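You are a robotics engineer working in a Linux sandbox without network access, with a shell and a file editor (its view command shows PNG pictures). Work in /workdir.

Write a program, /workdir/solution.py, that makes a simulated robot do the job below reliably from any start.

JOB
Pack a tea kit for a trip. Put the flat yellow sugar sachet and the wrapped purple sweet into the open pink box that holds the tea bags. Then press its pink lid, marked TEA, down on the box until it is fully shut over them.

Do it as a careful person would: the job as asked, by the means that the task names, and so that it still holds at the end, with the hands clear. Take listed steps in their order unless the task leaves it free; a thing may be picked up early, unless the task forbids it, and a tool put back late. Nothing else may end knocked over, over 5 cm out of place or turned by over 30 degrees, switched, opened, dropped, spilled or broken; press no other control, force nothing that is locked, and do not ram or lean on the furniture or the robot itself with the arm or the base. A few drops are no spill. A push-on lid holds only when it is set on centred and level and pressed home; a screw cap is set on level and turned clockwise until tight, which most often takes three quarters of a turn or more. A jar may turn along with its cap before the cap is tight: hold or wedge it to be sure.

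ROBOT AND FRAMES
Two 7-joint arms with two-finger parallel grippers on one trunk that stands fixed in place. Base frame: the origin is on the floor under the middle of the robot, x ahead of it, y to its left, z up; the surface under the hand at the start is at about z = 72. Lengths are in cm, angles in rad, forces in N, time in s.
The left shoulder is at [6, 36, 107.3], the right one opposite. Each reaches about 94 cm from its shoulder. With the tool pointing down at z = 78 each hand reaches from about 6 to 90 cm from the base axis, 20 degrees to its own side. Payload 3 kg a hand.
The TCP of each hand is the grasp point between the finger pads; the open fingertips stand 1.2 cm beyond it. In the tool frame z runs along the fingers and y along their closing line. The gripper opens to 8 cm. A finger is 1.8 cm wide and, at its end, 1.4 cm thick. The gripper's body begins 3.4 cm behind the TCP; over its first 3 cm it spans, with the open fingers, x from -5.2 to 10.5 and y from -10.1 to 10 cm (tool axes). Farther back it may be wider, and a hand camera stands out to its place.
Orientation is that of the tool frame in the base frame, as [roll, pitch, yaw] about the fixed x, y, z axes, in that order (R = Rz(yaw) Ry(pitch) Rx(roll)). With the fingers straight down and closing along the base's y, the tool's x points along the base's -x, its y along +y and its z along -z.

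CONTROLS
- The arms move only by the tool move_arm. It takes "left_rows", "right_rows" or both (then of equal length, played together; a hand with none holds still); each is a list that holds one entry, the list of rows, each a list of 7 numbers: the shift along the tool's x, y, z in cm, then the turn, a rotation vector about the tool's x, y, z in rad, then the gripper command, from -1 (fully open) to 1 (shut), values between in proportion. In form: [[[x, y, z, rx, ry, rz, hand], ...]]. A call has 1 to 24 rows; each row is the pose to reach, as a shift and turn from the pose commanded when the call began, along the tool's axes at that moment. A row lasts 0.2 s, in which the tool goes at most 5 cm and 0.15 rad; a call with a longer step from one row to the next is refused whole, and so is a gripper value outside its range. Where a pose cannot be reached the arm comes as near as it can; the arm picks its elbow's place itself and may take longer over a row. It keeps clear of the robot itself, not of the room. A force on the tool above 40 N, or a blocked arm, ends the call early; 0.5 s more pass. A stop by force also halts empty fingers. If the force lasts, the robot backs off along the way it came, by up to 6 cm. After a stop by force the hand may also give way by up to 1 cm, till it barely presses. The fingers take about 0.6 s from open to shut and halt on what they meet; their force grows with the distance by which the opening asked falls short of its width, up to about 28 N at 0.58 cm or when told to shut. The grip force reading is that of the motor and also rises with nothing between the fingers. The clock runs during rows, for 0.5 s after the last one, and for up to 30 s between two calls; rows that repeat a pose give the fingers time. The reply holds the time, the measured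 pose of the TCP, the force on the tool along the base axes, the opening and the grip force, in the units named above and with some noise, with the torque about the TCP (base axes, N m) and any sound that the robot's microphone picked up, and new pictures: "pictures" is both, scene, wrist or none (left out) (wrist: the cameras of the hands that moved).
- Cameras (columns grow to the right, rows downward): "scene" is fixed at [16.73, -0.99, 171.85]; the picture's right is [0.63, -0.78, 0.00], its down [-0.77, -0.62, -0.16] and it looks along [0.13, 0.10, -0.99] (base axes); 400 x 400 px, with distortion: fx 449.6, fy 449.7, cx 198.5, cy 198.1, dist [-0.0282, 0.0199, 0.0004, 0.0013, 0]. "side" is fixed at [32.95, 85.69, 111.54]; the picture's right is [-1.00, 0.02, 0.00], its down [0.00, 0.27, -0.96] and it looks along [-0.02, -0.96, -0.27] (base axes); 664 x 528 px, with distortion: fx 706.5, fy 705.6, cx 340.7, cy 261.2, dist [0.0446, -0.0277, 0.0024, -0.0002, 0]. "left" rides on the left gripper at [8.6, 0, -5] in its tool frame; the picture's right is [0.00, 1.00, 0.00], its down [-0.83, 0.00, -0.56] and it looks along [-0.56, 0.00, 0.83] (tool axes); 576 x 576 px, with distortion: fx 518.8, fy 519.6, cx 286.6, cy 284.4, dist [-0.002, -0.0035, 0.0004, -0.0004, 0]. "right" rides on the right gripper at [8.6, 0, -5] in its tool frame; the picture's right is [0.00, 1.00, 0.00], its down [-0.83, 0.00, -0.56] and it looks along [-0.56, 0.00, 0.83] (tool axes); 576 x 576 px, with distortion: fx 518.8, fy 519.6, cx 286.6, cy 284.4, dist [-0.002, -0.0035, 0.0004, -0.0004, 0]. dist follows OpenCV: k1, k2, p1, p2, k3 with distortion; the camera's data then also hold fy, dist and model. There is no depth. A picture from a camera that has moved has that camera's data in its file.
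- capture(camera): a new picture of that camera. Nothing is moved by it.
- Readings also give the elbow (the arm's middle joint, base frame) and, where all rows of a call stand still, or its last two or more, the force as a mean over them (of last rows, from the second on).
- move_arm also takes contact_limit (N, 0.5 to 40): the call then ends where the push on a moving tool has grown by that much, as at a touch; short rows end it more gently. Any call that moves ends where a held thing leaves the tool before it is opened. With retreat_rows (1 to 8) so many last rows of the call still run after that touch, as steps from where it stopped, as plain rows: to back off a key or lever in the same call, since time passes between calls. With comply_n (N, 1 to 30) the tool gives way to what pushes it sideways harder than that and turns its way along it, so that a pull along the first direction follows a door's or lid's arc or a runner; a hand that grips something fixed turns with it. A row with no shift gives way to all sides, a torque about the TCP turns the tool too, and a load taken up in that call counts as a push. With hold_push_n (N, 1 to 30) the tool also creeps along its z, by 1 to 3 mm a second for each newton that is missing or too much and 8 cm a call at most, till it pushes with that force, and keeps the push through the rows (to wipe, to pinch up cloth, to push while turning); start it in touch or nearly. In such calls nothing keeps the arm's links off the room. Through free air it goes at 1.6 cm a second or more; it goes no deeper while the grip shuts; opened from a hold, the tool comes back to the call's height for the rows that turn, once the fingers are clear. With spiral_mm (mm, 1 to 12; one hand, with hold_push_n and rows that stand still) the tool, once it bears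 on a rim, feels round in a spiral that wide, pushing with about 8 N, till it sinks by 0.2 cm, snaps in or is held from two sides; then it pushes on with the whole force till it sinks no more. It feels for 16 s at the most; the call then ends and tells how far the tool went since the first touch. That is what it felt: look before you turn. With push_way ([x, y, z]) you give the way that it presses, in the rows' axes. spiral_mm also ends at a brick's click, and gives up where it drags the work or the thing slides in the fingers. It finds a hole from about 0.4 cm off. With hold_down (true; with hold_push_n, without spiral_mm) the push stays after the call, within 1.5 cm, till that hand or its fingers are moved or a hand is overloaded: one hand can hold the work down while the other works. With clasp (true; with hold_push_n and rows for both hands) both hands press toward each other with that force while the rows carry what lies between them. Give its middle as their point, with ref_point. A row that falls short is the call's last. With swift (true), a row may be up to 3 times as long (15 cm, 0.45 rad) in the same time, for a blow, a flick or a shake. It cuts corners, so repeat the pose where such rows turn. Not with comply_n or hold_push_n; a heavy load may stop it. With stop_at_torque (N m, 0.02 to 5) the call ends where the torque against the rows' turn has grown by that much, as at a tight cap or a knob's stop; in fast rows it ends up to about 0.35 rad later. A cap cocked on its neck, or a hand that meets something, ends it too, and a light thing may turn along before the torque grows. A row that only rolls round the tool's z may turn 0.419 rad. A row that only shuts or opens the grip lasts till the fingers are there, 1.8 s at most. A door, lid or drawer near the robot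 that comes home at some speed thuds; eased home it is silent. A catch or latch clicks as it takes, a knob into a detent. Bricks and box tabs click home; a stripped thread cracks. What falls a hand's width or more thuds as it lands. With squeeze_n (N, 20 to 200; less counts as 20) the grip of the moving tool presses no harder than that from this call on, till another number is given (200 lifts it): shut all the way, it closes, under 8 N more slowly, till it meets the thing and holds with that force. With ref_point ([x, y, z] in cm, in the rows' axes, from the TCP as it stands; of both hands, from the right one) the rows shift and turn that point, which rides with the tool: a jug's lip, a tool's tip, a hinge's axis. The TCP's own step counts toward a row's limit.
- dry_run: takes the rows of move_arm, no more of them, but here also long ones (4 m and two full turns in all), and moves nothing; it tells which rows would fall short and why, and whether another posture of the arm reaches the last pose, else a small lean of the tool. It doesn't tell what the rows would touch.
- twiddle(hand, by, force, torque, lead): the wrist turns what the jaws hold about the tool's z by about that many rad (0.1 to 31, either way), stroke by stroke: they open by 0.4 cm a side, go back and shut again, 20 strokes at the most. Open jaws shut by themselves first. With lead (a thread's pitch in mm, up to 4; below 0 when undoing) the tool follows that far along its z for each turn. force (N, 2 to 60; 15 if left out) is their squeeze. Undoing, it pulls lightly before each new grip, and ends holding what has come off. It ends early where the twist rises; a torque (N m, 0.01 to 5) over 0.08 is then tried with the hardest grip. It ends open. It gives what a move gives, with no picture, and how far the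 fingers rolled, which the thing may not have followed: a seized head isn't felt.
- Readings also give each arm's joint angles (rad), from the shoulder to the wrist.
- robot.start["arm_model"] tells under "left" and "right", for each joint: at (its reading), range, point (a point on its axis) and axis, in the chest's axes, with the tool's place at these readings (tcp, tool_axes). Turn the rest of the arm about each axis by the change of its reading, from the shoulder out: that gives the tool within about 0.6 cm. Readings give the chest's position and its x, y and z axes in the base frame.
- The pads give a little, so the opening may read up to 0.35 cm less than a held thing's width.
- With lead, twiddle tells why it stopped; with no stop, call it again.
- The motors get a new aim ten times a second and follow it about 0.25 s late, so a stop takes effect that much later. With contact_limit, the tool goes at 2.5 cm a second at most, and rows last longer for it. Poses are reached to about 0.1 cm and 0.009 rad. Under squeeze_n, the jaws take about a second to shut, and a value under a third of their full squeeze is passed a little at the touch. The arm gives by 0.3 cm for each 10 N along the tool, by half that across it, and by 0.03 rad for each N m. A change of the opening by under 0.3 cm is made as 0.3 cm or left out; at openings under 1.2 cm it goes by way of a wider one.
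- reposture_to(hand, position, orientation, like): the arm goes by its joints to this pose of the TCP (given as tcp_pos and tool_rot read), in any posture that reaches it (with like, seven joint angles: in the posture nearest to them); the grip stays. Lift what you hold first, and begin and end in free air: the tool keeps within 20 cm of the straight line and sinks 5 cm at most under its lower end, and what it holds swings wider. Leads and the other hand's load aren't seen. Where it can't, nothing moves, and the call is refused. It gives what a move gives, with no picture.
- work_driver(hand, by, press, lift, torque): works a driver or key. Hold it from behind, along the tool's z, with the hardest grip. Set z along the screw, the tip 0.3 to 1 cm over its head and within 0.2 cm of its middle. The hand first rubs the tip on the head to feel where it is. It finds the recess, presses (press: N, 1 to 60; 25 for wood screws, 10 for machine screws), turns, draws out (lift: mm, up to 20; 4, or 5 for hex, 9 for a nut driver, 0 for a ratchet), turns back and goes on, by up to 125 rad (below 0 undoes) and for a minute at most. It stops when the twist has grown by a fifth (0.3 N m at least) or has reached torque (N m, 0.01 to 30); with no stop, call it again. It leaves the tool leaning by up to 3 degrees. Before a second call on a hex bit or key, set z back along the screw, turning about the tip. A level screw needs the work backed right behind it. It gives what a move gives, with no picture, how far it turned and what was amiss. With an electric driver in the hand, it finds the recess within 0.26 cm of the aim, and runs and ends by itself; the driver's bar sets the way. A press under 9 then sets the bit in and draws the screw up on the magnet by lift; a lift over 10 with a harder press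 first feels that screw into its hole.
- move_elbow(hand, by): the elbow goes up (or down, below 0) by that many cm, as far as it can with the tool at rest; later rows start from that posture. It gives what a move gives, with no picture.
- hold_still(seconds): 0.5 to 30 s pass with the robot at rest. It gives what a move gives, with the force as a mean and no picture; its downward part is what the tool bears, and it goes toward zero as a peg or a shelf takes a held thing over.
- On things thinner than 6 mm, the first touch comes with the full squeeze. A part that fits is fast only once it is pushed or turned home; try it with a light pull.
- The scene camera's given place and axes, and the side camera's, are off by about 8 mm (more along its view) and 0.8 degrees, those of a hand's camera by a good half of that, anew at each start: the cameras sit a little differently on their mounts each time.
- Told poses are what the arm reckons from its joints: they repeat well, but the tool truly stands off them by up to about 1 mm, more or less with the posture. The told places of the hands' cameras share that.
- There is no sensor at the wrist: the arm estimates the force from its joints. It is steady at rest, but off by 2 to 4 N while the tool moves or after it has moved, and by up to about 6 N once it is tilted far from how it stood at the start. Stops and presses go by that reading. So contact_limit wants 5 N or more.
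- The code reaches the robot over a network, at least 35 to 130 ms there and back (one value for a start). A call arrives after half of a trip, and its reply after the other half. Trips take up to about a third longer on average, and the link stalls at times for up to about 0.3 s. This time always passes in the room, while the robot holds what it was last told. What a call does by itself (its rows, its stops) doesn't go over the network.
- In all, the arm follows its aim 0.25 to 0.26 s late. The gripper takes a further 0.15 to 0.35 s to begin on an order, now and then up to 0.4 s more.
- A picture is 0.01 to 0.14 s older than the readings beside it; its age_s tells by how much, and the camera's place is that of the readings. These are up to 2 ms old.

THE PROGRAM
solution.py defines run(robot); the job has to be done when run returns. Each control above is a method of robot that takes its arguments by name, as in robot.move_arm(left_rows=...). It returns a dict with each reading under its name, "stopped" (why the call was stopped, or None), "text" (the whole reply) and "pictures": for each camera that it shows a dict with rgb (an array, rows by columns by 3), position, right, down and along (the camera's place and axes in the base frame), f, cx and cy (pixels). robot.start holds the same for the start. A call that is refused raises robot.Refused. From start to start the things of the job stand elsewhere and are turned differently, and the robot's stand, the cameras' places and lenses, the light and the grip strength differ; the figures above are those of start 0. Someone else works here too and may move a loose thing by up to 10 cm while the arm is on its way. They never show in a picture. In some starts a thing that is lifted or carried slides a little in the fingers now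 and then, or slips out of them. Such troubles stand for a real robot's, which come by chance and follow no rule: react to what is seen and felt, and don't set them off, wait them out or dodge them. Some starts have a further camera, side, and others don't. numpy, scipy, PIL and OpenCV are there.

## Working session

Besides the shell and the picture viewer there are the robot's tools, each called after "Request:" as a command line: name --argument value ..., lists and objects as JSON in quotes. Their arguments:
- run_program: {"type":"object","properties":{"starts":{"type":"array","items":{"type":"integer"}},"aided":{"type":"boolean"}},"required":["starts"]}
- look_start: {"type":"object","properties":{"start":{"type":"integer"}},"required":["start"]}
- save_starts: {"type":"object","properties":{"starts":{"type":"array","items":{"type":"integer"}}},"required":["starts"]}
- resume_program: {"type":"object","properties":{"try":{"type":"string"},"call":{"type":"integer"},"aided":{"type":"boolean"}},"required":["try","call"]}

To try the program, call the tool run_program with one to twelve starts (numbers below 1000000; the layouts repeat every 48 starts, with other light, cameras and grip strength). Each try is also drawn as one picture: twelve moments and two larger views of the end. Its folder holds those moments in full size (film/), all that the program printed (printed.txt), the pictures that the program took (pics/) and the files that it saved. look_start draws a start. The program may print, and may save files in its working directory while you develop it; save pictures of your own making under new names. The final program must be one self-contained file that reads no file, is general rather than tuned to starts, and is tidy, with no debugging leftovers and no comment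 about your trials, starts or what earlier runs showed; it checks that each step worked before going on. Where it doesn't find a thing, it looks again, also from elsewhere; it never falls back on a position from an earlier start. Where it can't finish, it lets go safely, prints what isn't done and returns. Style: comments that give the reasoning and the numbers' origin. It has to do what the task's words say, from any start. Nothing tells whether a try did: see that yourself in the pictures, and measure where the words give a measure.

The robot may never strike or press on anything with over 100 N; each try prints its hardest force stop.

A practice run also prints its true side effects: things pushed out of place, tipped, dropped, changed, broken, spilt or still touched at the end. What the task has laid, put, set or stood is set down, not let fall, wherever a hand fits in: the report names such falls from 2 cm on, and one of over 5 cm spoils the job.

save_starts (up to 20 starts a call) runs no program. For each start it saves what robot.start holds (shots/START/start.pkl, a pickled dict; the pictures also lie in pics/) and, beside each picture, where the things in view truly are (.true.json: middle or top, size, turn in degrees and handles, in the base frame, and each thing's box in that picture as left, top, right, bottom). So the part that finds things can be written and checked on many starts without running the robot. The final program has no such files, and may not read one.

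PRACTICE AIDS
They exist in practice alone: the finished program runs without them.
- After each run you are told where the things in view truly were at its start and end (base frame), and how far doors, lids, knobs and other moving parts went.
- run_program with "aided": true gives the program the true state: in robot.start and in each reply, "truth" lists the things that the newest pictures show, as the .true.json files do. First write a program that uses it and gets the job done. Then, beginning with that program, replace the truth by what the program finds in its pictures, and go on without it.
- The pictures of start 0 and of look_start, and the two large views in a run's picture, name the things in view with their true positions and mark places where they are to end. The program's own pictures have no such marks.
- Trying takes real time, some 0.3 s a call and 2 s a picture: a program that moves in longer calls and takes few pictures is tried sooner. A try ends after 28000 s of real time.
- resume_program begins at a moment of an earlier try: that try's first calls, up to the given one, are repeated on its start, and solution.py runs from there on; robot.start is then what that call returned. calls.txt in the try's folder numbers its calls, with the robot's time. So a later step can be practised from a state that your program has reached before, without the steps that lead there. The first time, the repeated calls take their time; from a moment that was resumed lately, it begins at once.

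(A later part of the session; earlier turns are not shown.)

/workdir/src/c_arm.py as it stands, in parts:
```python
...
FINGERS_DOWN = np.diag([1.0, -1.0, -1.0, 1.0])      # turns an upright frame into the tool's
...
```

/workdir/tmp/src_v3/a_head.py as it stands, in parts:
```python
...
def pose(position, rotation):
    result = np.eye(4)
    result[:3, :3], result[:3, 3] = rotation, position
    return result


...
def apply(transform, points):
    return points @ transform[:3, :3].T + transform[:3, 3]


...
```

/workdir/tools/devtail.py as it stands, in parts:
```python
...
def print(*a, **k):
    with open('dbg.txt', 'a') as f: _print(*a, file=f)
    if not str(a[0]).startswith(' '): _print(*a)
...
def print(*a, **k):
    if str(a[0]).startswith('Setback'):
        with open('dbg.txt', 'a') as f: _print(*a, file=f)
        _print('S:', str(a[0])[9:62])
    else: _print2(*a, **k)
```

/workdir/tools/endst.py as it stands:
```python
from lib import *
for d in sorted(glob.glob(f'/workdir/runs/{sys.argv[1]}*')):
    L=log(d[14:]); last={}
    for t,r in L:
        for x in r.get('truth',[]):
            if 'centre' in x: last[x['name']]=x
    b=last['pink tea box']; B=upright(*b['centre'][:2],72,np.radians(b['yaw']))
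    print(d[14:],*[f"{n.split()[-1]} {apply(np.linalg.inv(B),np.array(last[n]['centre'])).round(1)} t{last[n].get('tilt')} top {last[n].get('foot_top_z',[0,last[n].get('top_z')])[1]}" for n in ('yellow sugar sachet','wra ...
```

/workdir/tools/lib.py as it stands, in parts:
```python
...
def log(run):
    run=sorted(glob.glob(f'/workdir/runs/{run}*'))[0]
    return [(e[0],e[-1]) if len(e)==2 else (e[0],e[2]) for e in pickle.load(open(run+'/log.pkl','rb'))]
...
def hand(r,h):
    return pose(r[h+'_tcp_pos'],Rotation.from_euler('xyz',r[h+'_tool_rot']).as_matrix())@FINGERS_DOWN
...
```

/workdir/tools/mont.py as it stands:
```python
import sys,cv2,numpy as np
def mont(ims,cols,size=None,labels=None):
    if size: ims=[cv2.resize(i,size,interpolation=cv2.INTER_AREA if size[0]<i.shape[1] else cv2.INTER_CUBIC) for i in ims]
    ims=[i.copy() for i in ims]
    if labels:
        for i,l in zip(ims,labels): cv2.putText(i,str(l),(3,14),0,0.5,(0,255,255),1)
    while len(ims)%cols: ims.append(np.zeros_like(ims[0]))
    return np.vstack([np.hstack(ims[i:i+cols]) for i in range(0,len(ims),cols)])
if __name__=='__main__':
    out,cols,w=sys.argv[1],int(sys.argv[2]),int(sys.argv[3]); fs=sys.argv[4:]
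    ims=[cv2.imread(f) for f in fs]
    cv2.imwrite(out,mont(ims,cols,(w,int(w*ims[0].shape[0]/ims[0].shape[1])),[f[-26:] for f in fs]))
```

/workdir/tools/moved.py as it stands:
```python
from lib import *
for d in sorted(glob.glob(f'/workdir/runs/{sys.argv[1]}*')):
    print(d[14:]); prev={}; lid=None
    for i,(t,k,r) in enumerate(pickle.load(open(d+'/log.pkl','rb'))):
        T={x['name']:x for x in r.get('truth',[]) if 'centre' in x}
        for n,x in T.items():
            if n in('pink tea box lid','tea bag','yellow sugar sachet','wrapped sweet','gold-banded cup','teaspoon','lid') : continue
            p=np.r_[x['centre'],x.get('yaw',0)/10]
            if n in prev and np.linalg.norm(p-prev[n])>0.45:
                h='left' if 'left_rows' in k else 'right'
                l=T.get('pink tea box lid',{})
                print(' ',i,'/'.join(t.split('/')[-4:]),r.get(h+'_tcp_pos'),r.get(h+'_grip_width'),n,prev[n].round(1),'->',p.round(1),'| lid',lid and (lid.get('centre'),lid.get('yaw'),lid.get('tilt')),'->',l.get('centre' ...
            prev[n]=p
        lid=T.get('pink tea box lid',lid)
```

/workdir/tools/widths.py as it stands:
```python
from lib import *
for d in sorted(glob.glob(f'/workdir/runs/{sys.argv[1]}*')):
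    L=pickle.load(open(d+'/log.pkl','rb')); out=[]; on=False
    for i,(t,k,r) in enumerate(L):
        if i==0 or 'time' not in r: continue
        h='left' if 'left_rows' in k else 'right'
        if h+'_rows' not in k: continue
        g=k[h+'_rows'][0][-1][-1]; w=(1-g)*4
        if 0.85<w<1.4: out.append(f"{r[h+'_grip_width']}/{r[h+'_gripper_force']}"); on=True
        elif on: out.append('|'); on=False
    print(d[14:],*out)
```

```bash
cd /workdir/tools; python3 endst.py 023; python3 widths.py 023; python3 moved.py 023; cat ../runs/023_start24/dbg.txt; cat ../runs/023_start66/dbg.txt
```

```text
023_start1 | sachet [-0.  0.  3.] tNone top 75.5 | sweet [ 1.6 -1.1  3.4] t30 top 76.8 | lid [-0.   0.   4.5] t0 top 77.0
023_start104 | sachet [-0.1  0.1  3.1] tNone top 75.6 | sweet [-2.1  1.2  3.2] t28 top 76.6 | lid [0.  0.  4.5] t0 top 77.0
023_start17 | sachet [0.1 0.1 3.2] tNone top 76.0 | sweet [ 1.6 -1.1  3.3] t27 top 76.7 | lid [0.  0.  4.5] t0 top 77.0
023_start20 | sachet [0.  0.  3.1] tNone top 75.7 | sweet [ 1.6 -1.1  3.3] t30 top 76.7 | lid [0.  0.  4.5] t0 top 77.0
023_start24 | sachet [ 0.1 -0.3  3.2] tNone top 75.9 | sweet [-3.5  0.8  1.4] t85 top 74.4 | lid [-0.  -0.   4.5] t0 top 77.0
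023_start25 | sachet [-0.1  0.1  3.2] tNone top 75.9 | sweet [-2.4  0.9  2.9] t17 top 75.9 | lid [-0.   0.   4.5] t0 top 77.0
023_start28 | sachet [ 0.  -0.1  3.1] tNone top 75.5 | sweet [ 1.8 -1.1  3.3] t30 top 76.6 | lid [ 0.  -0.   4.5] t0 top 77.0
023_start50 | sachet [ 0.1 -0.   3.1] tNone top 75.6 | sweet [ 1.8 -1.   3.4] t30 top 76.7 | lid [0.  0.  4.5] t0 top 77.0
023_start57 | sachet [0.  0.  3.1] tNone top 75.7 | sweet [-1.7  1.1  3.3] t29 top 76.6 | lid [0.  0.  4.5] t0 top 77.0
023_start66 | sachet [-0.  -0.1  3.1] tNone top 75.6 | sweet [ 1.5 -1.1  3.4] t29 top 76.7 | lid [0.  0.  4.5] t0 top 77.0
023_start79 | sachet [ 0.1 -0.   3.1] tNone top 75.6 | sweet [ 1.8 -1.1  3.3] t30 top 76.7 | lid [0.  0.  4.5] t0 top 77.0
023_start99 | sachet [-0.1  0.1  3.1] tNone top 75.6 | sweet [-1.9  1.1  3.3] t30 top 76.7 | lid [-0.   0.   4.5] t0 top 77.0
023_start1 1.32/1.1 1.32/1.5 1.32/1.3 1.32/0.9 1.32/1.3 1.32/1.2 1.32/0.9 1.32/0.8 1.32/1.2 1.32/0.7 1.32/1.3 |
023_start104 1.15/1.8 1.15/1.5 1.15/1.7 1.15/1.2 1.15/1.2 1.15/1.4 1.15/1.5 1.15/1.1 1.15/1.2 1.15/1.6 1.15/0.5 |
023_start17 1.1/1.2 1.1/0.0 1.1/0.1 1.1/0.1 1.1/0.1 1.1/0.0 | 1.0/0.6 1.0/0.4 1.0/0.7 1.0/0.0 1.0/0.2 1.0/0.1 1.0/0.2 1.0/0.4 1.0/0.8 1.0/0.1 1.0/0.2 |
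023_start20 1.14/1.5 1.12/2.0 1.12/1.1 1.12/1.5 1.12/1.2 1.12/0.8 1.12/1.3 1.12/1.1 1.12/1.0 1.12/1.1 1.12/1.1 |
023_start24 1.12/1.2 1.1/1.3 1.1/1.3 1.1/1.2 1.1/1.4 1.1/0.8 1.1/1.2 1.1/1.0 1.1/0.2 1.09/0.5 1.09/0.7 |
023_start25 1.08/1.6 1.08/1.7 1.08/1.2 1.08/1.6 1.06/0.5 1.06/0.5 1.06/1.1 1.06/0.9 1.06/1.2 1.06/0.4 1.06/1.1 |
023_start28 1.34/1.0 1.34/1.4 1.34/1.6 1.34/1.5 1.34/0.5 1.34/1.4 1.34/0.9 1.34/0.5 1.34/1.5 1.34/0.8 1.34/0.7 |
023_start50 1.33/1.9 1.33/1.3 1.33/1.2 1.33/1.4 1.33/1.6 1.33/0.9 1.33/1.3 1.33/1.2 1.33/1.1 1.33/1.1 1.33/1.2 |
023_start57 1.12/1.6 1.12/1.3 1.12/1.1 1.12/1.6 1.12/1.4 1.12/1.3 1.12/1.1 1.12/1.7 1.12/1.1 1.12/1.4 1.12/1.7 |
023_start66 1.3/1.2 1.29/1.7 1.29/1.2 1.29/1.3 1.29/0.8 1.29/1.5 1.29/1.5 1.29/1.4 1.29/1.7 1.29/1.0 1.29/0.9 |
023_start79 1.26/1.6 1.25/1.5 1.25/1.6 1.25/1.7 1.25/1.4 1.25/0.8 1.25/1.0 1.25/1.0 1.25/1.2 1.25/0.6 1.25/1.0 1.25/0.6 1.25/0.8 1.25/1.7 |
023_start99 1.32/1.4 1.32/1.2 1.32/1.3 1.32/0.6 1.32/1.4 1.32/1.3 1.32/1.0 1.32/1.0 1.32/1.0 1.32/0.4 1.32/1.3 |
023_start1
023_start104
023_start17
023_start20
023_start24
023_start25
023_start28
023_start50
023_start57
023_start66
023_start79
023_start99
  look tea box left [31.27  5.79] (array([30.75,  4.95, 72.  ]), 122.0)
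  look sachet left [ 40.96 -14.14] (array([ 39.92, -15.03,  72.  ]), 34.7)
  look tea box left [30.75  4.95] (array([30.73,  4.94, 72.  ]), 122.0)
  calib left [ 0.055  0.008  0.006 -0.094  0.05  -0.198  0.001  0.004 -0.004] [0.92 0.99 1.   1.  ]
  mount left [8.73002, -0.07998, 5.22907, 1.88666, -1.87707, -0.57466]
  look sachet left [ 39.92 -15.03] (array([ 39.95, -15.05,  72.  ]), 35.1)
  survey sachet (array([ 39.96, -15.02,  72.  ]), 35.1) 0
  grasp [0. 0.] 0.38
  again sachet [-0.068 -0.039 -0.   ]
  again sachet [-0.024  0.025 -0.002]
  grip 1.12 1.2 [ 39.96 -15.08  73.46]
   held sachet 5.03 [-0.92  0.97] 1.005 0.98
  carry 5.8
   held sachet 5.02 [-0.65  1.23] 1.01 0.98
   box [-0.007  0.009  0.01   0.     0.     0.   ] 1.0
   held sachet 5.03 [-0.57  1.29] 1.02 0.98
   box [-0.008  0.004  0.019  0.     0.     0.   ] 0.86
  down [30.72  4.92 76.4 ] [0.1 0.1 0.5]
   held sachet 3.81 [-0.67  1.19] 1.021 0.98
   box [ 0.003 -0.023  0.049  0.    -0.    -0.   ] 1.0
  look tea box left [30.71  4.98] (array([30.7 ,  5.01, 72.  ]), 122.3)
   inside sachet [12.58 12.13 13.84 12.18] [0. 0. 0. 0.]
   inside sweet [0. 0. 0. 0.] [0. 0. 0. 0.]
  look sweet left [ 51.58 -15.69] (array([ 50.61, -16.74,  72.  ]), 56.3)
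  survey sweet (array([ 50.57, -16.75,  72.  ]), 56.5) 0
  grasp [0. 0.] 0.39
  again sweet [-0.037 -0.025 -0.001]
  again sweet [0.027 0.021 0.004]
  grip 1.54 18.4 [ 50.57 -16.78  73.75]
   held sweet 1.83 [-1.02  1.01] 0.936 1.0
  carry 11.4
   held sweet 2.04 [-0.94  0.95] 1.009 0.99
   box [-0.007  0.043  0.014  0.    -0.    -0.002] 0.77
   held sweet 2.02 [-0.94  0.95] 1.003 0.96
   box [-0.031  0.01  -0.003  0.    -0.     0.   ] 0.79
Setback: the sweet caught on the box.
   held sweet 2.04 [-0.97  0.92] 1.009 0.98
   held sweet 2.06 [-0.96  0.98] 0.982 0.94
  look tea box left [30.67  4.95] (array([30.63,  4.99, 72.  ]), 122.2)
  carry 10.7
   held sweet 2.03 [-0.94  0.96] 0.998 0.97
   box [-0.027 -0.023  0.019  0.    -0.    -0.001] 0.79
   held sweet 2.05 [-0.94  0.96] 1.0 0.98
   box [-0.002  0.     0.029  0.    -0.    -0.   ] 0.8
  down [30.52  3.29 77.11] [0.2 0.5 0.3]
   held sweet 2.02 [-0.96  0.93] 1.008 0.97
   box [ 0.003  0.071  0.019  0.    -0.    -0.005] 0.83
  look tea box left [30.6   4.95] (array([30.63,  4.97, 72.  ]), 121.9)
   inside sachet [11.83 10.67 13.13 11.23] [0. 0. 0. 0.]
   inside sweet [4.45 5.06 4.2  5.4 ] [0. 0. 0. 0.]
  look lid left [39.39 24.84] (array([39.04, 23.91, 72.  ]), 90.0)
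  survey lid (array([39.04, 23.91, 72.  ]), 90.0) 4
  grasp [0. 0.] 0.39
  again lid [ 0.038  0.042 -0.001]
  again lid [-0.046 -0.016 -0.   ]
  grip 7.36 17.8 [39.07 23.87 73.33]
   held lid [ 0.015  0.004 -1.308 -0.002  0.002  0.   ] 0.92 0.98 7.34
  carry 10.8
   held lid [ 0.018  0.003 -1.306 -0.002  0.005  0.001] 0.62 0.66 7.34
   box [-0.071  0.005  0.031 -0.    -0.    -0.001] 1.0
   held lid [ 0.018  0.003 -1.306 -0.002  0.004  0.001] 0.61 0.66 7.34
   box [ 0.042  0.006  0.022 -0.    -0.    -0.   ] 1.0
   held lid [ 0.022  0.002 -1.333  0.     0.     0.001] 0.59 0.67 7.34
   box [-0.047  0.013  0.027 -0.    -0.     0.002] 1.0
  aim [-0.076  0.013 -0.02  -0.004  0.     0.   ]
   held lid [ 0.022  0.002 -1.333  0.    -0.     0.001] 0.59 0.66 7.34
   box [-0.     0.021  0.034  0.    -0.    -0.001] 1.0
  aim [ 0.018  0.032 -0.    -0.006 -0.    -0.001]
   held lid [ 0.022  0.002 -1.333  0.    -0.     0.001] 0.59 0.66 7.34
   box [ 0.027 -0.024  0.021  0.    -0.    -0.   ] 1.0
  seat True [30.71  4.87 76.09] 0.004 [ 0.079  0.015 -0.001]
  press [30.71  4.85 75.97] True
  shut 0.98
Done: the sachet and the sweet are in the tea box and its lid is shut.
  look tea box right [31.29 13.61] (array([33.47, 14.22, 72.  ]), 10.5)
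  look sachet right [38.39 -5.13] (array([40.4 , -5.53, 72.  ]), 34.8)
  look tea box right [33.47 14.22] (array([33.42, 14.29, 72.  ]), 10.5)
  calib right [-0.65  -0.567  0.009  0.179  0.009  1.378  0.003  0.014 -0.   ] [1.   1.   0.95 1.  ]
  mount right [7.84829, -0.22379, 4.00443, 1.88422, -1.87397, -0.56208]
  look sachet right [40.4  -5.53] (array([40.05, -4.94, 72.  ]), 35.2)
  survey sachet (array([39.99, -4.98, 72.2 ]), 35.4) 0
  grasp [0.   3.14] 0.38
  again sachet [ 0.056 -0.025 -0.001]
  again sachet [-0.017  0.008 -0.001]
  grip 1.3 1.2 [40.02 -4.93 73.33]
   held sachet 5.12 [-0.89  0.99] 1.013 1.0
  carry 3.8
   held sachet 5.09 [-0.87  0.99] 1.025 0.99
   box [-0.001 -0.018 -0.021  0.    -0.001  0.001] 1.0
   held sachet 5.12 [-0.87  0.99] 1.022 0.99
   box [-0.008  0.017 -0.032  0.    -0.001 -0.001] 0.84
  down [33.01 13.7  76.22] [ 0.  -0.2  0.3]
   held sachet 3.97 [-0.87  0.98] 1.032 0.99
   box [ 0.007 -0.03   0.022 -0.     0.     0.   ] 1.0
  look tea box right [32.89 13.58] (array([32.85, 13.6 , 72.  ]), 10.9)
   inside sachet [12.59 13.41 13.7  13.6 ] [0. 0. 0. 0.]
   inside sweet [0. 0. 0. 0.] [0. 0. 0. 0.]
  look sweet right [49.62 14.52] (array([50.85, 14.72, 72.  ]), -41.2)
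  survey sweet (array([50.87, 14.72, 72.  ]), -41.3) 0
  grasp [ 0.  -0.9] 0.17
  again sweet [ 0.016  0.047 -0.006]
  again sweet [-0.009 -0.006 -0.009]
  grip 3.9 18.2 [50.88 14.71 73.37]
   held sweet 1.86 [-0.37  1.46] 1.037 0.83
  aside [48.5  9.1] 2.34
  carry 6.8
   held sweet 1.83 [-0.46  1.48] 0.982 0.9
Setback: the sweet had to be moved to a better place first.
  look sweet right [48.46  9.15] (array([48.44,  9.17, 72.  ]), -7.2)
  survey sweet (array([48.44,  9.15, 72.  ]), -6.9) 0
  grasp [0. 0.] 0.37
  again sweet [ 0.032  0.038 -0.001]
  again sweet [-0.002 -0.009  0.004]
  grip 1.54 19.3 [48.55  9.23 73.4 ]
   held sweet 1.82 [-0.95  1.02] 0.963 0.98
  carry 11.5
   held sweet 1.82 [-0.95  1.03] 0.959 1.0
   box [ 0.049  0.002  0.005  0.    -0.001  0.002] 0.86
   held sweet 2.08 [-0.93  0.95] 1.015 0.97
   box [-0.014  0.008 -0.009  0.    -0.001  0.001] 0.86
Setback: the sweet caught on the box.
   held sweet 2.08 [-0.94  0.93] 1.016 0.97
   held sweet 2.06 [-0.92  0.93] 1.023 0.8
  look tea box right [32.89 13.61] (array([32.85, 13.64, 72.  ]), 10.8)
  carry 14.5
   held sweet 2.08 [-0.92  0.97] 1.002 0.98
   box [ 0.025  0.033 -0.006  0.    -0.001  0.   ] 0.85
   held sweet 2.07 [-0.92  0.97] 1.006 0.98
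   box [ 0.017  0.004  0.005  0.    -0.001  0.001] 0.86
Setback: the sweet caught on the box.
   held sweet 2.06 [-0.94  0.94] 1.014 0.97
   held sweet 2.33 [-0.89  0.88] 1.069 0.77
  look tea box right [32.88 13.69] (array([32.8, 13.7, 72. ]), 10.7)
  aside [48.4  7.6] 2.47
  carry 12.5
   held sweet 2.3 [-0.91  0.9 ] 1.05 0.61
Setback: the sweet had to be moved to a better place first.
  look sweet right [48.49  7.48] (array([47.92,  7.53, 72.  ]), -6.5)
  survey sweet (array([47.95,  7.55, 72.2 ]), -6.6) 0
  grasp [0. 0.] 0.37
  again sweet [ 0.032 -0.001  0.008]
  again sweet [-0.055  0.032 -0.006]
  grip 1.54 18.3 [47.94  7.61 73.45]
   held sweet 1.92 [-0.97  1.  ] 0.964 0.95
  carry 12.6
   held sweet 1.89 [-0.96  1.02] 0.963 0.99
   box [ 0.078 -0.007 -0.009  0.    -0.001  0.001] 0.85
   held sweet 1.89 [-0.95  1.02] 0.964 0.99
   box [-0.001  0.012  0.019  0.    -0.001  0.   ] 0.85
  down [31.34 14.39 76.82] [-0.3  0.1  0.3]
   held sweet 1.89 [-0.97  0.99] 0.969 0.99
   box [-0.02   0.025 -0.028 -0.    -0.    -0.002] 1.0
  look tea box right [32.85 13.74] (array([32.82, 13.71, 72.  ]), 10.6)
   inside sachet [12.25 12.43 13.4  12.6 ] [0. 0. 0. 0.]
   inside sweet [3.8  4.86 3.66 5.11] [0. 0. 0. 0.]
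  look lid right [37.9  33.93] (array([38.99, 34.12, 72.  ]), 90.2)
  look tea box left [32.82 13.71] (array([32.84, 13.33, 72.  ]), 10.2)
  calib left [ 0.12   0.329 -0.004 -0.289 -0.07  -0.399 -0.007 -0.004  0.007] [0.91 1.   1.   0.99]
  mount left [8.84279, 0.09012, 5.28074, 1.86861, -1.88484, -0.58643]
  look lid left [38.99 34.12] (array([39.05, 33.85, 72.  ]), 89.6)
  survey lid (array([39.05, 33.85, 72.  ]), 89.6) 4
  grasp [0. 0.] 0.39
  again lid [ 0.068 -0.    -0.001]
  again lid [ 0.006 -0.005  0.001]
  grip 7.35 18.3 [39.09 33.93 73.35]
   held lid [-0.016 -0.015 -1.305 -0.003  0.001 -0.003] 0.37 0.97 7.34
  carry 10.8
   held lid [-0.012 -0.017 -1.303 -0.004  0.003 -0.003] 0.65 0.65 7.34
   box [-0.015 -0.01   0.021 -0.    -0.     0.   ] 1.0
   held lid [-0.011 -0.017 -1.302 -0.004  0.004 -0.003] 0.65 0.65 7.34
   box [ 0.003 -0.015  0.015 -0.    -0.    -0.   ] 1.0
   held lid [-0.011 -0.017 -1.303 -0.004  0.004 -0.003] 0.65 0.65 7.34
   box [-0.025  0.003  0.012 -0.    -0.     0.   ] 1.0
  aim [-0.07   0.02   0.005  0.002 -0.003 -0.002]
   held lid [-0.012 -0.017 -1.303 -0.004  0.004 -0.003] 0.64 0.65 7.34
   box [ 0.015  0.006  0.028 -0.    -0.     0.   ] 1.0
  aim [ 0.008 -0.037 -0.014 -0.005  0.003 -0.002]
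   held lid [-0.011 -0.017 -1.304 -0.004  0.004 -0.003] 0.65 0.65 7.34
   box [-0.018  0.006  0.029 -0.    -0.     0.001] 1.0
  seat True [32.8  13.67 76.11] 0.006 [ 0.043 -0.047 -0.001]
  press [32.86 13.59 75.96] True
  shut 0.98
Done: the sachet and the sweet are in the tea box and its lid is shut.
```

```bash
cd /workdir/tools; cat calls.py lib.py; cat > t_sw.py <<'EOF'
from lib import *
for d in sorted(glob.glob(f'/workdir/runs/{sys.argv[1]}*')):
    L=pickle.load(open(d+'/log.pkl','rb'))
    for i,(t,k,r) in enumerate(L):
        if i==0 or 'time' not in r: continue
        h='left' if 'left_rows' in k else 'right'
        if h+'_rows' not in k: continue
        w=r[h+'_grip_width']
        if 'pack' in t and 1.4<w<1.7 and ('/feel' in t or 'check_box' in t or 'withdraw' in t) and 'pick' not in t:
            T={x['name']:x for x in r.get('truth',[]) if 'centre' in x}
            s=T.get('wrapped sweet'); 
            H=pose(r[h+'_tcp_pos'],Rotation.from_euler('xyz',r[h+'_tool_rot']).as_matrix())@FINGERS_DOWN
            print(d[14:],i,t.split('/')[-4:],r[h+'_tcp_pos'],r[h+'_ft_force'],r['stopped'] and r['stopped'][:30], s and r.get('pictures') and (apply(np.linalg.inv(H),np.array(s['centre'])).round(2),s.get('tilt')))
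EOF
python3 t_sw.py 023_start24; python3 t_sw.py 023_start66;python3 t_sw.py 023_start99
```

```text
from lib import *
run=sorted(glob.glob(f'/workdir/runs/{sys.argv[1]}*'))[0]; a=int(sys.argv[2]) if len(sys.argv)>2 else 1; b=int(sys.argv[3]) if len(sys.argv)>3 else 9999
for i,(t,k,r) in enumerate(pickle.load(open(run+'/log.pkl','rb'))):
    if not a<=i<=b or 'time' not in r: continue
    h='left' if 'left_rows' in k else 'right'
    extra=[l for l in r['text'].split('\n') if l.startswith('heard')]
    print(i,'/'.join(t.split('/')[-4:]),h[0],r['time'],r[h+'_tcp_pos'],r[h+'_ft_force'],r[h+'_grip_width'],r[h+'_gripper_force'],(r['stopped'] or '')[:150],*extra)
    if len(sys.argv)>4:
        for x in r.get('truth',[]):
            if 'centre' in x and x['name'] in('yellow sugar sachet','wrapped sweet','pink tea box','pink tea box lid'): print('       ',x['name'],x['centre'],x.get('yaw'),x.get('tilt'),x.get('foot_top_z'),x.get('top_z',''))
import glob,pickle,sys
exec(''.join(open(f).read() for f in sorted(glob.glob('/workdir/src/[a-z]_*.py'))))
sys.path.insert(0,'/workdir/tools')
from mont import mont
def log(run):
    run=sorted(glob.glob(f'/workdir/runs/{run}*'))[0]
    return [(e[0],e[-1]) if len(e)==2 else (e[0],e[2]) for e in pickle.load(open(run+'/log.pkl','rb'))]
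def pics(run,h):
    return [(t,r,r['pictures'][h]) for t,r in log(run) if h in (r.get('pictures') or {})]
def overlay(sh):
    im=sh.rgb[...,::-1].astype(np.uint8).copy()
    for m,c in ((sh.masks[BOX],(0,255,0)),(sh.masks[SWEET],(0,0,255)),(sh.masks[SACHET],(255,128,0))):
        e=m&~ndimage.binary_erosion(m); im[e]=c
    return im
def draw(im,sh,name,T,c=(0,255,255)):
    cv2.polylines(im,[cv2.convexHull(sh.project(apply(T,SHAPES[name])).round().astype(np.int32))],True,c,1)
def hand(r,h):
    return pose(r[h+'_tcp_pos'],Rotation.from_euler('xyz',r[h+'_tool_rot']).as_matrix())@FINGERS_DOWN
np.set_printoptions(suppress=True,precision=3,linewidth=170)
def mounts(run):
    import re
    run=sorted(glob.glob(f'/workdir/runs/{run}*'))[0]; out={}
    for m in re.finditer(r'mount (\w+) \[([^\]]*)\]',open((glob.glob(run+'/dbg.txt')+[run+'/printed.txt'])[0]).read()):
        out[m[1]]=offset(np.array(m[2].split(','),float))
    return out
def shot_of(run,i,L=None):
    L=L or log(run); r=L[i][1]; h=[c for c in r['pictures']][0]
    if h=='scene': return Shot(r['pictures'][h]),None
    H=hand(r,h); M=mounts(run).get(h)
    return Shot(r['pictures'][h],None if M is None else H@M),H
def resid(im,sh,name,T,reach=3):
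    pts,n,f,_=sh.edges(name,T,reach); g=((f-sh.project(apply(T,pts)))*n).sum(1)
    for a,b,c in zip(f,n,g): cv2.line(im,tuple(a.round().astype(int)),tuple((a+b*c*10).round().astype(int)),(0,255,0),1)
023_start24 80 ['look', 'look', 'move', 'follow'] [30.64, 3.34, 79.23] [1.5, 0.5, -0.8] None (array([ 0.05, -0.04, -1.33]), 0)
023_start24 82 ['look', 'look', 'move', 'follow'] [30.55, 3.21, 79.31] [1.7, 0.4, -1.8] None (array([ 0.05,  0.09, -1.31]), 0)
023_start24 84 ['insist', 'pack', 'feel', 'follow'] [30.45, 3.3, 78.03] [0.2, 1.7, 1.2] stopped in row 8 (left hand):  {}
023_start24 91 ['look', 'look', 'move', 'follow'] [30.44, 3.3, 79.35] [0.5, 1.7, -0.3] None (array([ 0.06, -0.01, -1.35]), 0)
023_start24 93 ['look', 'look', 'move', 'follow'] [30.45, 3.3, 79.36] [1.2, -0.4, -0.5] None (array([ 0.06, -0.01, -1.36]), 1)
023_start24 95 ['insist', 'pack', 'feel', 'follow'] [30.52, 3.29, 77.11] [0.2, 0.5, 0.3] None {}
023_start24 96 ['look', 'look', 'move', 'follow'] [30.51, 3.3, 77.11] [0.2, 0.5, 0.2] None (array([ 0.09,  0.  , -1.41]), 0)
023_start66 107 ['look', 'look', 'move', 'follow'] [31.36, 14.24, 78.94] [1.8, -0.4, 0.1] None (array([-0.07,  0.02, -0.84]), 0)
023_start66 109 ['look', 'look', 'move', 'follow'] [31.3, 14.15, 79.02] [1.4, 0.3, -0.3] None (array([-0.08,  0.08, -1.02]), 1)
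023_start66 111 ['insist', 'pack', 'feel', 'follow'] [31.38, 14.46, 77.76] [1.1, 0.2, 2.0] stopped in row 8 (right hand): {}
023_start66 118 ['look', 'look', 'move', 'follow'] [31.34, 14.42, 79.03] [0.8, 0.3, 0.7] None (array([-0.09,  0.04, -1.03]), 1)
023_start66 120 ['look', 'look', 'move', 'follow'] [31.4, 14.54, 79.04] [0.6, -0.1, 1.4] None (array([-0.09,  0.07, -1.04]), 1)
023_start66 126 ['insist', 'pack', 'feel', 'follow'] [31.32, 14.53, 77.78] [1.8, 0.5, 2.1] stopped in row 7 (right hand): {}
023_start66 134 ['fetch', 'lay_aside', 'feel', 'follow'] [47.96, 7.55, 74.35] [1.3, 1.2, 0.8] None {}
023_start66 135 ['fetch', 'lay_aside', 'feel', 'follow'] [47.98, 7.54, 73.9] [1.4, 1.5, 0.8] stopped in row 17 (right hand) {}
023_start66 160 ['look', 'look', 'move', 'follow'] [31.26, 14.39, 79.06] [2.0, -0.9, 0.1] None (array([-0.02,  0.04, -0.86]), 0)
023_start66 162 ['look', 'look', 'move', 'follow'] [31.34, 14.36, 79.09] [1.9, -0.1, -0.3] None (array([-0.06,  0.05, -0.89]), 0)
023_start66 164 ['insist', 'pack', 'feel', 'follow'] [31.34, 14.39, 76.82] [-0.3, 0.1, 0.3] None {}
023_start66 165 ['look', 'look', 'move', 'follow'] [31.34, 14.39, 76.83] [-0.2, 0.0, 0.3] None (array([-0.03,  0.05, -0.93]), 0)
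023_start99 78 ['look', 'look', 'move', 'follow'] [41.23, 10.92, 79.12] [0.2, -0.5, -1.4] None (array([ 0.02,  0.03, -0.92]), 0)
023_start99 80 ['look', 'look', 'move', 'follow'] [41.19, 10.88, 79.03] [-0.1, -1.7, -1.1] None (array([-0.  , -0.03, -0.93]), 0)
023_start99 82 ['insist', 'pack', 'feel', 'follow'] [41.31, 10.98, 76.9] [0.3, 0.2, -0.2] None {}
023_start99 83 ['look', 'look', 'move', 'follow'] [41.31, 10.98, 76.92] [0.2, -0.1, -0.3] None (array([ 0.02, -0.02, -0.92]), 0)
```

```bash
cd /workdir/tools; cat > t_slide.py <<'EOF'
from lib import *
NM={'sweet':('wrapped sweet',1.4,4.0),'sachet':('yellow sugar sachet',0.9,1.38),'lid':('pink tea box lid',7,7.6)}
for d in sorted(glob.glob(f'/workdir/runs/02[0-9]*')):
    L=pickle.load(open(d+'/log.pkl','rb')); cur=None; seq=[]
    def flush():
        global seq
        if len(seq)>1:
            P=np.array([s[1] for s in seq]); D=np.diff(P,axis=0)
            for k in range(len(D)):
                if np.linalg.norm(D[k,:3])>0.13: print(d[14:],seq[k][0],seq[k+1][2],D[k].round(2),seq[k+1][3])
        seq=[]
    for i,(t,k,r) in enumerate(L):
        if i==0 or 'time' not in r: continue
        h='left' if 'left_rows' in k else 'right'
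        if h+'_rows' not in k: continue
        if 'let_go' in t: flush(); continue
        if not r.get('pictures'): continue
        w=r[h+'_grip_width']
        T={x['name']:x for x in r.get('truth',[]) if 'centre' in x}
        H=hand(r,h)
        for n,(nm,lo,hi) in NM.items():
            if nm in T and lo<w<hi:
                p=apply(np.linalg.inv(H),np.array(T[nm]['centre']))
                if np.linalg.norm(p)<2.5: seq.append((n,np.r_[p,T[nm].get('tilt') or 0],i,'/'.join(t.split('/')[-7:-4])))
    flush()
EOF
python3 t_slide.py
```

```text
020_start11 sweet 81 [ 0.07 -0.16 -0.04  1.  ] pack/line_up/check_box
020_start11 lid 120 [0.13 0.06 0.03 0.  ] shut/line_up/check_box
020_start2 sweet 80 [-0.   -0.06 -0.24  1.  ] pack/line_up/check_box
020_start4 sachet 43 [-0.02  0.13 -0.09  0.  ] pack/line_up/check_box
020_start4 sachet 46 [ 0.02 -0.12  0.06  0.  ] insist/pack/check_box
020_start6 lid 119 [ 0.11 -0.07 -0.08  0.  ] shut/line_up/check_box
020_start7 sweet 82 [ 0.06  0.12  0.   -1.  ] pack/line_up/check_box
020_start9 lid 117 [-0.15 -0.25 -0.07  1.  ] shut/line_up/check_box
021_start10 sachet 45 [ 0.01 -0.15  0.07  0.  ] pack/line_up/check_box
021_start10 sachet 48 [ 0.08  0.09 -0.09  0.  ] insist/pack/check_box
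021_start14 sweet 81 [-0.05 -0.1   0.08  0.  ] pack/line_up/check_box
021_start16 sachet 40 [0.1  0.1  0.06 0.  ] pack/line_up/check_box
021_start17 sweet 133 [ 0.03  0.08 -0.17  0.  ] pack/line_up/check_box
021_start18 sweet 131 [-0.01 -0.13 -0.04  0.  ] pack/line_up/check_box
021_start19 sachet 41 [ 0.22 -0.01 -0.02  0.  ] pack/line_up/check_box
021_start23 sachet 42 [-0.    0.12 -0.07  0.  ] pack/line_up/check_box
022_start27 lid 119 [-0.05 -0.12  0.04  0.  ] shut/line_up/check_box
022_start29 lid 119 [ 0.03  0.04 -0.21  0.  ] shut/line_up/check_box
022_start31 lid 144 [-0.04  0.05 -0.59  0.  ] insist/shut/check_box
022_start49 sachet 41 [-0.18  0.11 -0.06  0.  ] pack/line_up/check_box
022_start56 sachet 46 [ 0.14 -0.05  0.09  0.  ] insist/pack/check_box
022_start56 sweet 107 [-0.08  0.03 -0.2   0.  ] pack/line_up/check_box
022_start56 sweet 114 [-0.03  0.01 -0.18  2.  ] insist/pack/check_box
022_start63 sachet 40 [-0.16  0.03 -0.01  0.  ] pack/line_up/check_box
022_start63 sweet 80 [-0.04  0.01 -0.29  1.  ] pack/line_up/check_box
022_start63 lid 164 [-0.12 -0.08 -0.01  0.  ] shut/line_up/check_box
022_start72 sachet 41 [0.1  0.04 0.08 0.  ] pack/line_up/check_box
023_start104 sachet 41 [ 0.07  0.1  -0.08  0.  ] pack/line_up/check_box
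023_start104 sweet 107 [-0.02 -0.07 -0.17  1.  ] pack/line_up/check_box
023_start17 sweet 133 [ 0.06 -0.13 -0.14  0.  ] pack/line_up/check_box
023_start24 sweet 80 [-0.03 -0.07 -0.19  0.  ] pack/line_up/check_box
023_start24 sweet 82 [0.   0.13 0.02 0.  ] pack/line_up/check_box
023_start28 sachet 49 [0.02 0.06 0.16 0.  ] insist/pack/check_box
023_start28 lid 124 [ 0.03 -0.04 -0.13  0.  ] shut/line_up/check_box
023_start50 sachet 46 [-0.   -0.    0.14  0.  ] insist/pack/check_box
023_start50 lid 136 [-0.06  0.13  0.07  0.  ] shut/line_up/check_box
023_start66 sweet 109 [-0.01  0.06 -0.18  1.  ] pack/line_up/check_box
023_start66 sweet 131 [ 0.06 -0.07 -0.19  0.  ] pack/fetch/find
023_start79 sweet 81 [-0.01  0.14 -0.08  0.  ] pack/line_up/check_box
023_start79 sweet 88 [ 0.05 -0.11 -0.07 -1.  ] insist/pack/check_box
```

```bash
cd /workdir/tools; python3 calls.py 023_start17 33 50 t | grep -v "tea box\|sweet"; head -40 ../runs/023_start17/dbg.txt
```

```text
33 look/look/move/follow l 62.2 [39.92, -10.04, 78.35] [1.3, -1.2, 0.8] 2.82 0.0 
        yellow sugar sachet [40.0, -10.0, 72.3] None None None 72.7
34 fetch/pick/move/follow l 64.6 [40.04, -10.15, 75.04] [-0.6, 0.2, 2.3] 2.82 0.0 
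        yellow sugar sachet [40.0, -10.0, 72.3] None None None 72.7
35 pick/settle/move/follow l 65.5 [39.87, -10.11, 74.93] [-0.5, -0.6, -0.1] 2.82 0.0 
        yellow sugar sachet [40.0, -10.0, 72.3] None None None 72.7
36 fetch/pick/feel/follow l 67.7 [39.87, -10.11, 73.44] [0.8, -0.2, -0.1] 2.82 0.0 
        yellow sugar sachet [40.0, -10.0, 72.3] None None None 72.7
37 pick/grip/move/follow l 69.3 [39.87, -10.11, 73.44] [0.9, -0.2, 0.1] 1.1 1.2 
        yellow sugar sachet [40.0, -10.0, 72.4] None None None 73.0
38 pick/rise_to/move/follow l 70.8 [39.87, -10.06, 74.4] [-1.1, 0.2, -2.2] 1.1 0.0 
        yellow sugar sachet [39.9, -10.0, 72.4] None None None 72.9
39 look/look/move/follow l 71.5 [39.87, -10.06, 74.41] [-1.1, 0.2, -2.2] 1.1 0.1 
        yellow sugar sachet [39.9, -10.0, 72.4] None None None 72.9
40 carry_to/travel/move/follow l 72.5 [39.84, -10.08, 78.95] [-0.3, -0.3, -1.7] 1.1 0.1 
        yellow sugar sachet [39.9, -10.0, 72.4] None None None 72.9
41 line_up/carry_to/travel/follow l 74.5 [28.84, -1.49, 79.18] [2.1, -1.9, -2.1] 1.1 0.1 
        yellow sugar sachet [39.9, -10.0, 72.4] None None None 72.9
42 look/look/move/follow l 75.2 [28.86, -1.5, 79.15] [2.0, -1.9, -2.2] 1.1 0.0 
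        yellow sugar sachet [39.9, -10.0, 72.4] None None None 72.9
43 let_go/grip/move/follow l 76.4 [28.86, -1.5, 79.15] [2.0, -2.0, -2.1] 1.8 0.0 
        yellow sugar sachet [39.9, -10.0, 72.4] None None None 72.9
44 let_go/rise_to/move/follow l 77.4 [28.87, -1.48, 81.11] [-0.2, -0.2, -2.5] 1.8 0.1 
        yellow sugar sachet [39.9, -10.0, 72.4] None None None 72.9
45 withdraw/rise_to/move/follow l 78.1 [28.83, -1.4, 82.0] [1.0, -0.7, -3.8] 1.8 0.1 
        yellow sugar sachet [39.9, -10.0, 72.4] None None None 72.9
46 find/travel/move/follow l 79.1 [28.79, -1.47, 86.02] [-0.6, -1.2, -2.5] 1.8 0.1 
        yellow sugar sachet [39.9, -10.0, 72.4] None None None 72.9
47 views_round/find/travel/follow l 80.7 [31.98, 2.95, 95.04] [0.0, -0.9, -3.0] 1.8 0.0 
        yellow sugar sachet [39.9, -10.0, 72.4] None None None 72.9
48 look/look/move/follow l 81.4 [32.01, 2.94, 95.02] [-0.5, -1.4, -1.7] 1.8 0.1 
        yellow sugar sachet [39.9, -10.0, 72.4] None None None 72.9
49 is_packed/views_round/travel/follow l 85.1 [31.07, -2.92, 95.03] [0.3, 0.9, -1.4] 1.8 0.1 
        yellow sugar sachet [39.9, -10.0, 72.4] None None None 72.9
50 views_round/look/move/follow l 85.8 [31.07, -2.91, 95.03] [0.3, 0.8, -1.4] 1.8 0.0 
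        yellow sugar sachet [39.9, -10.0, 72.4] None None None 72.9
  look tea box left [29.54  0.38] (array([29.  , -1.37, 72.  ]), 51.6)
  look sachet left [40.51 -8.65] (array([ 40.23, -10.32,  72.  ]), 35.0)
  look tea box left [29.   -1.37] (array([29. , -1.4, 72. ]), 51.6)
  calib left [ 0.307  0.377  0.006 -0.322 -0.012 -0.851 -0.005 -0.002 -0.008] [0.93 1.   1.   1.  ]
  mount left [8.8781, 0.25111, 5.71634, 1.886, -1.87217, -0.58627]
  look sachet left [ 40.23 -10.32] (array([ 39.93, -10.08,  72.  ]), 35.4)
  survey sachet (array([ 39.97, -10.05,  72.  ]), 35.3) 0
  grasp [0. 0.] 0.38
  again sachet [ 0.004 -0.008 -0.   ]
  again sachet [-0.051 -0.012 -0.002]
  grip 1.1 1.2 [ 39.87 -10.11  73.44]
   held sachet 5.57 [-0.85  0.8 ] 1.153 1.0
  carry 7.2
Setback: the sachet is not in the fingers.
  look tea box left [28.89 -0.93] (array([28.92, -0.88, 72.  ]), 52.0)
   inside sachet [0. 0. 0. 0.] [0. 0. 0. 0.]
   inside sweet [0. 0. 0. 0.] [0. 0. 0. 0.]
  look sachet left [28.93 -0.94] (array([39.86, -9.96, 72.  ]), 35.2)
  look sachet left [39.86 -9.96] (array([ 39.88, -10.05,  72.  ]), 35.2)
  survey sachet (array([ 39.9 , -10.03,  72.  ]), 35.0) 0
  grasp [0. 0.] 0.38
  again sachet [-0.096 -0.001  0.002]
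  again sachet [-0.009 -0.024 -0.004]
  grip 1.0 0.6 [ 39.82 -10.1   73.4 ]
   held sachet 5.01 [-1.01  0.88] 1.005 0.87
  carry 14.6
   held sachet 4.99 [-0.94  0.95] 1.006 0.9
   box [-0.091  0.006 -0.016  0.001  0.001  0.   ] 0.86
   held sachet 4.98 [-0.93  0.95] 1.007 0.9
   box [ 0.047 -0.032 -0.004  0.001  0.001  0.   ] 0.87
  down [28.86 -0.89 76.38] [-1.9  0.8  1.2]
   held sachet 3.83 [-0.93  0.91] 1.035 0.89
   box [-0.002  0.006  0.007  0.     0.    -0.001] 0.96
  look tea box left [28.9  -0.93] (array([28.89, -0.89, 72.  ]), 52.0)
   inside sachet [11.69 12.7  12.75 12.76] [0. 0. 0. 0.]
   inside sweet [0. 0. 0. 0.] [0. 0. 0. 0.]
  look sweet right [30.53 13.83] (array([29.65, 12.71, 72.  ]), -76.2)
  look tea box right [28.89 -0.89] (array([28.92, -0.69, 72.  ]), 52.1)
  calib right [-0.177 -0.102 -0.007 -0.012  0.13  -0.116  0.009 -0.005  0.007] [1.   1.   1.   0.97]
  mount right [8.53796, -0.04119, 5.28852, 1.88018, -1.89453, -0.57256]
```

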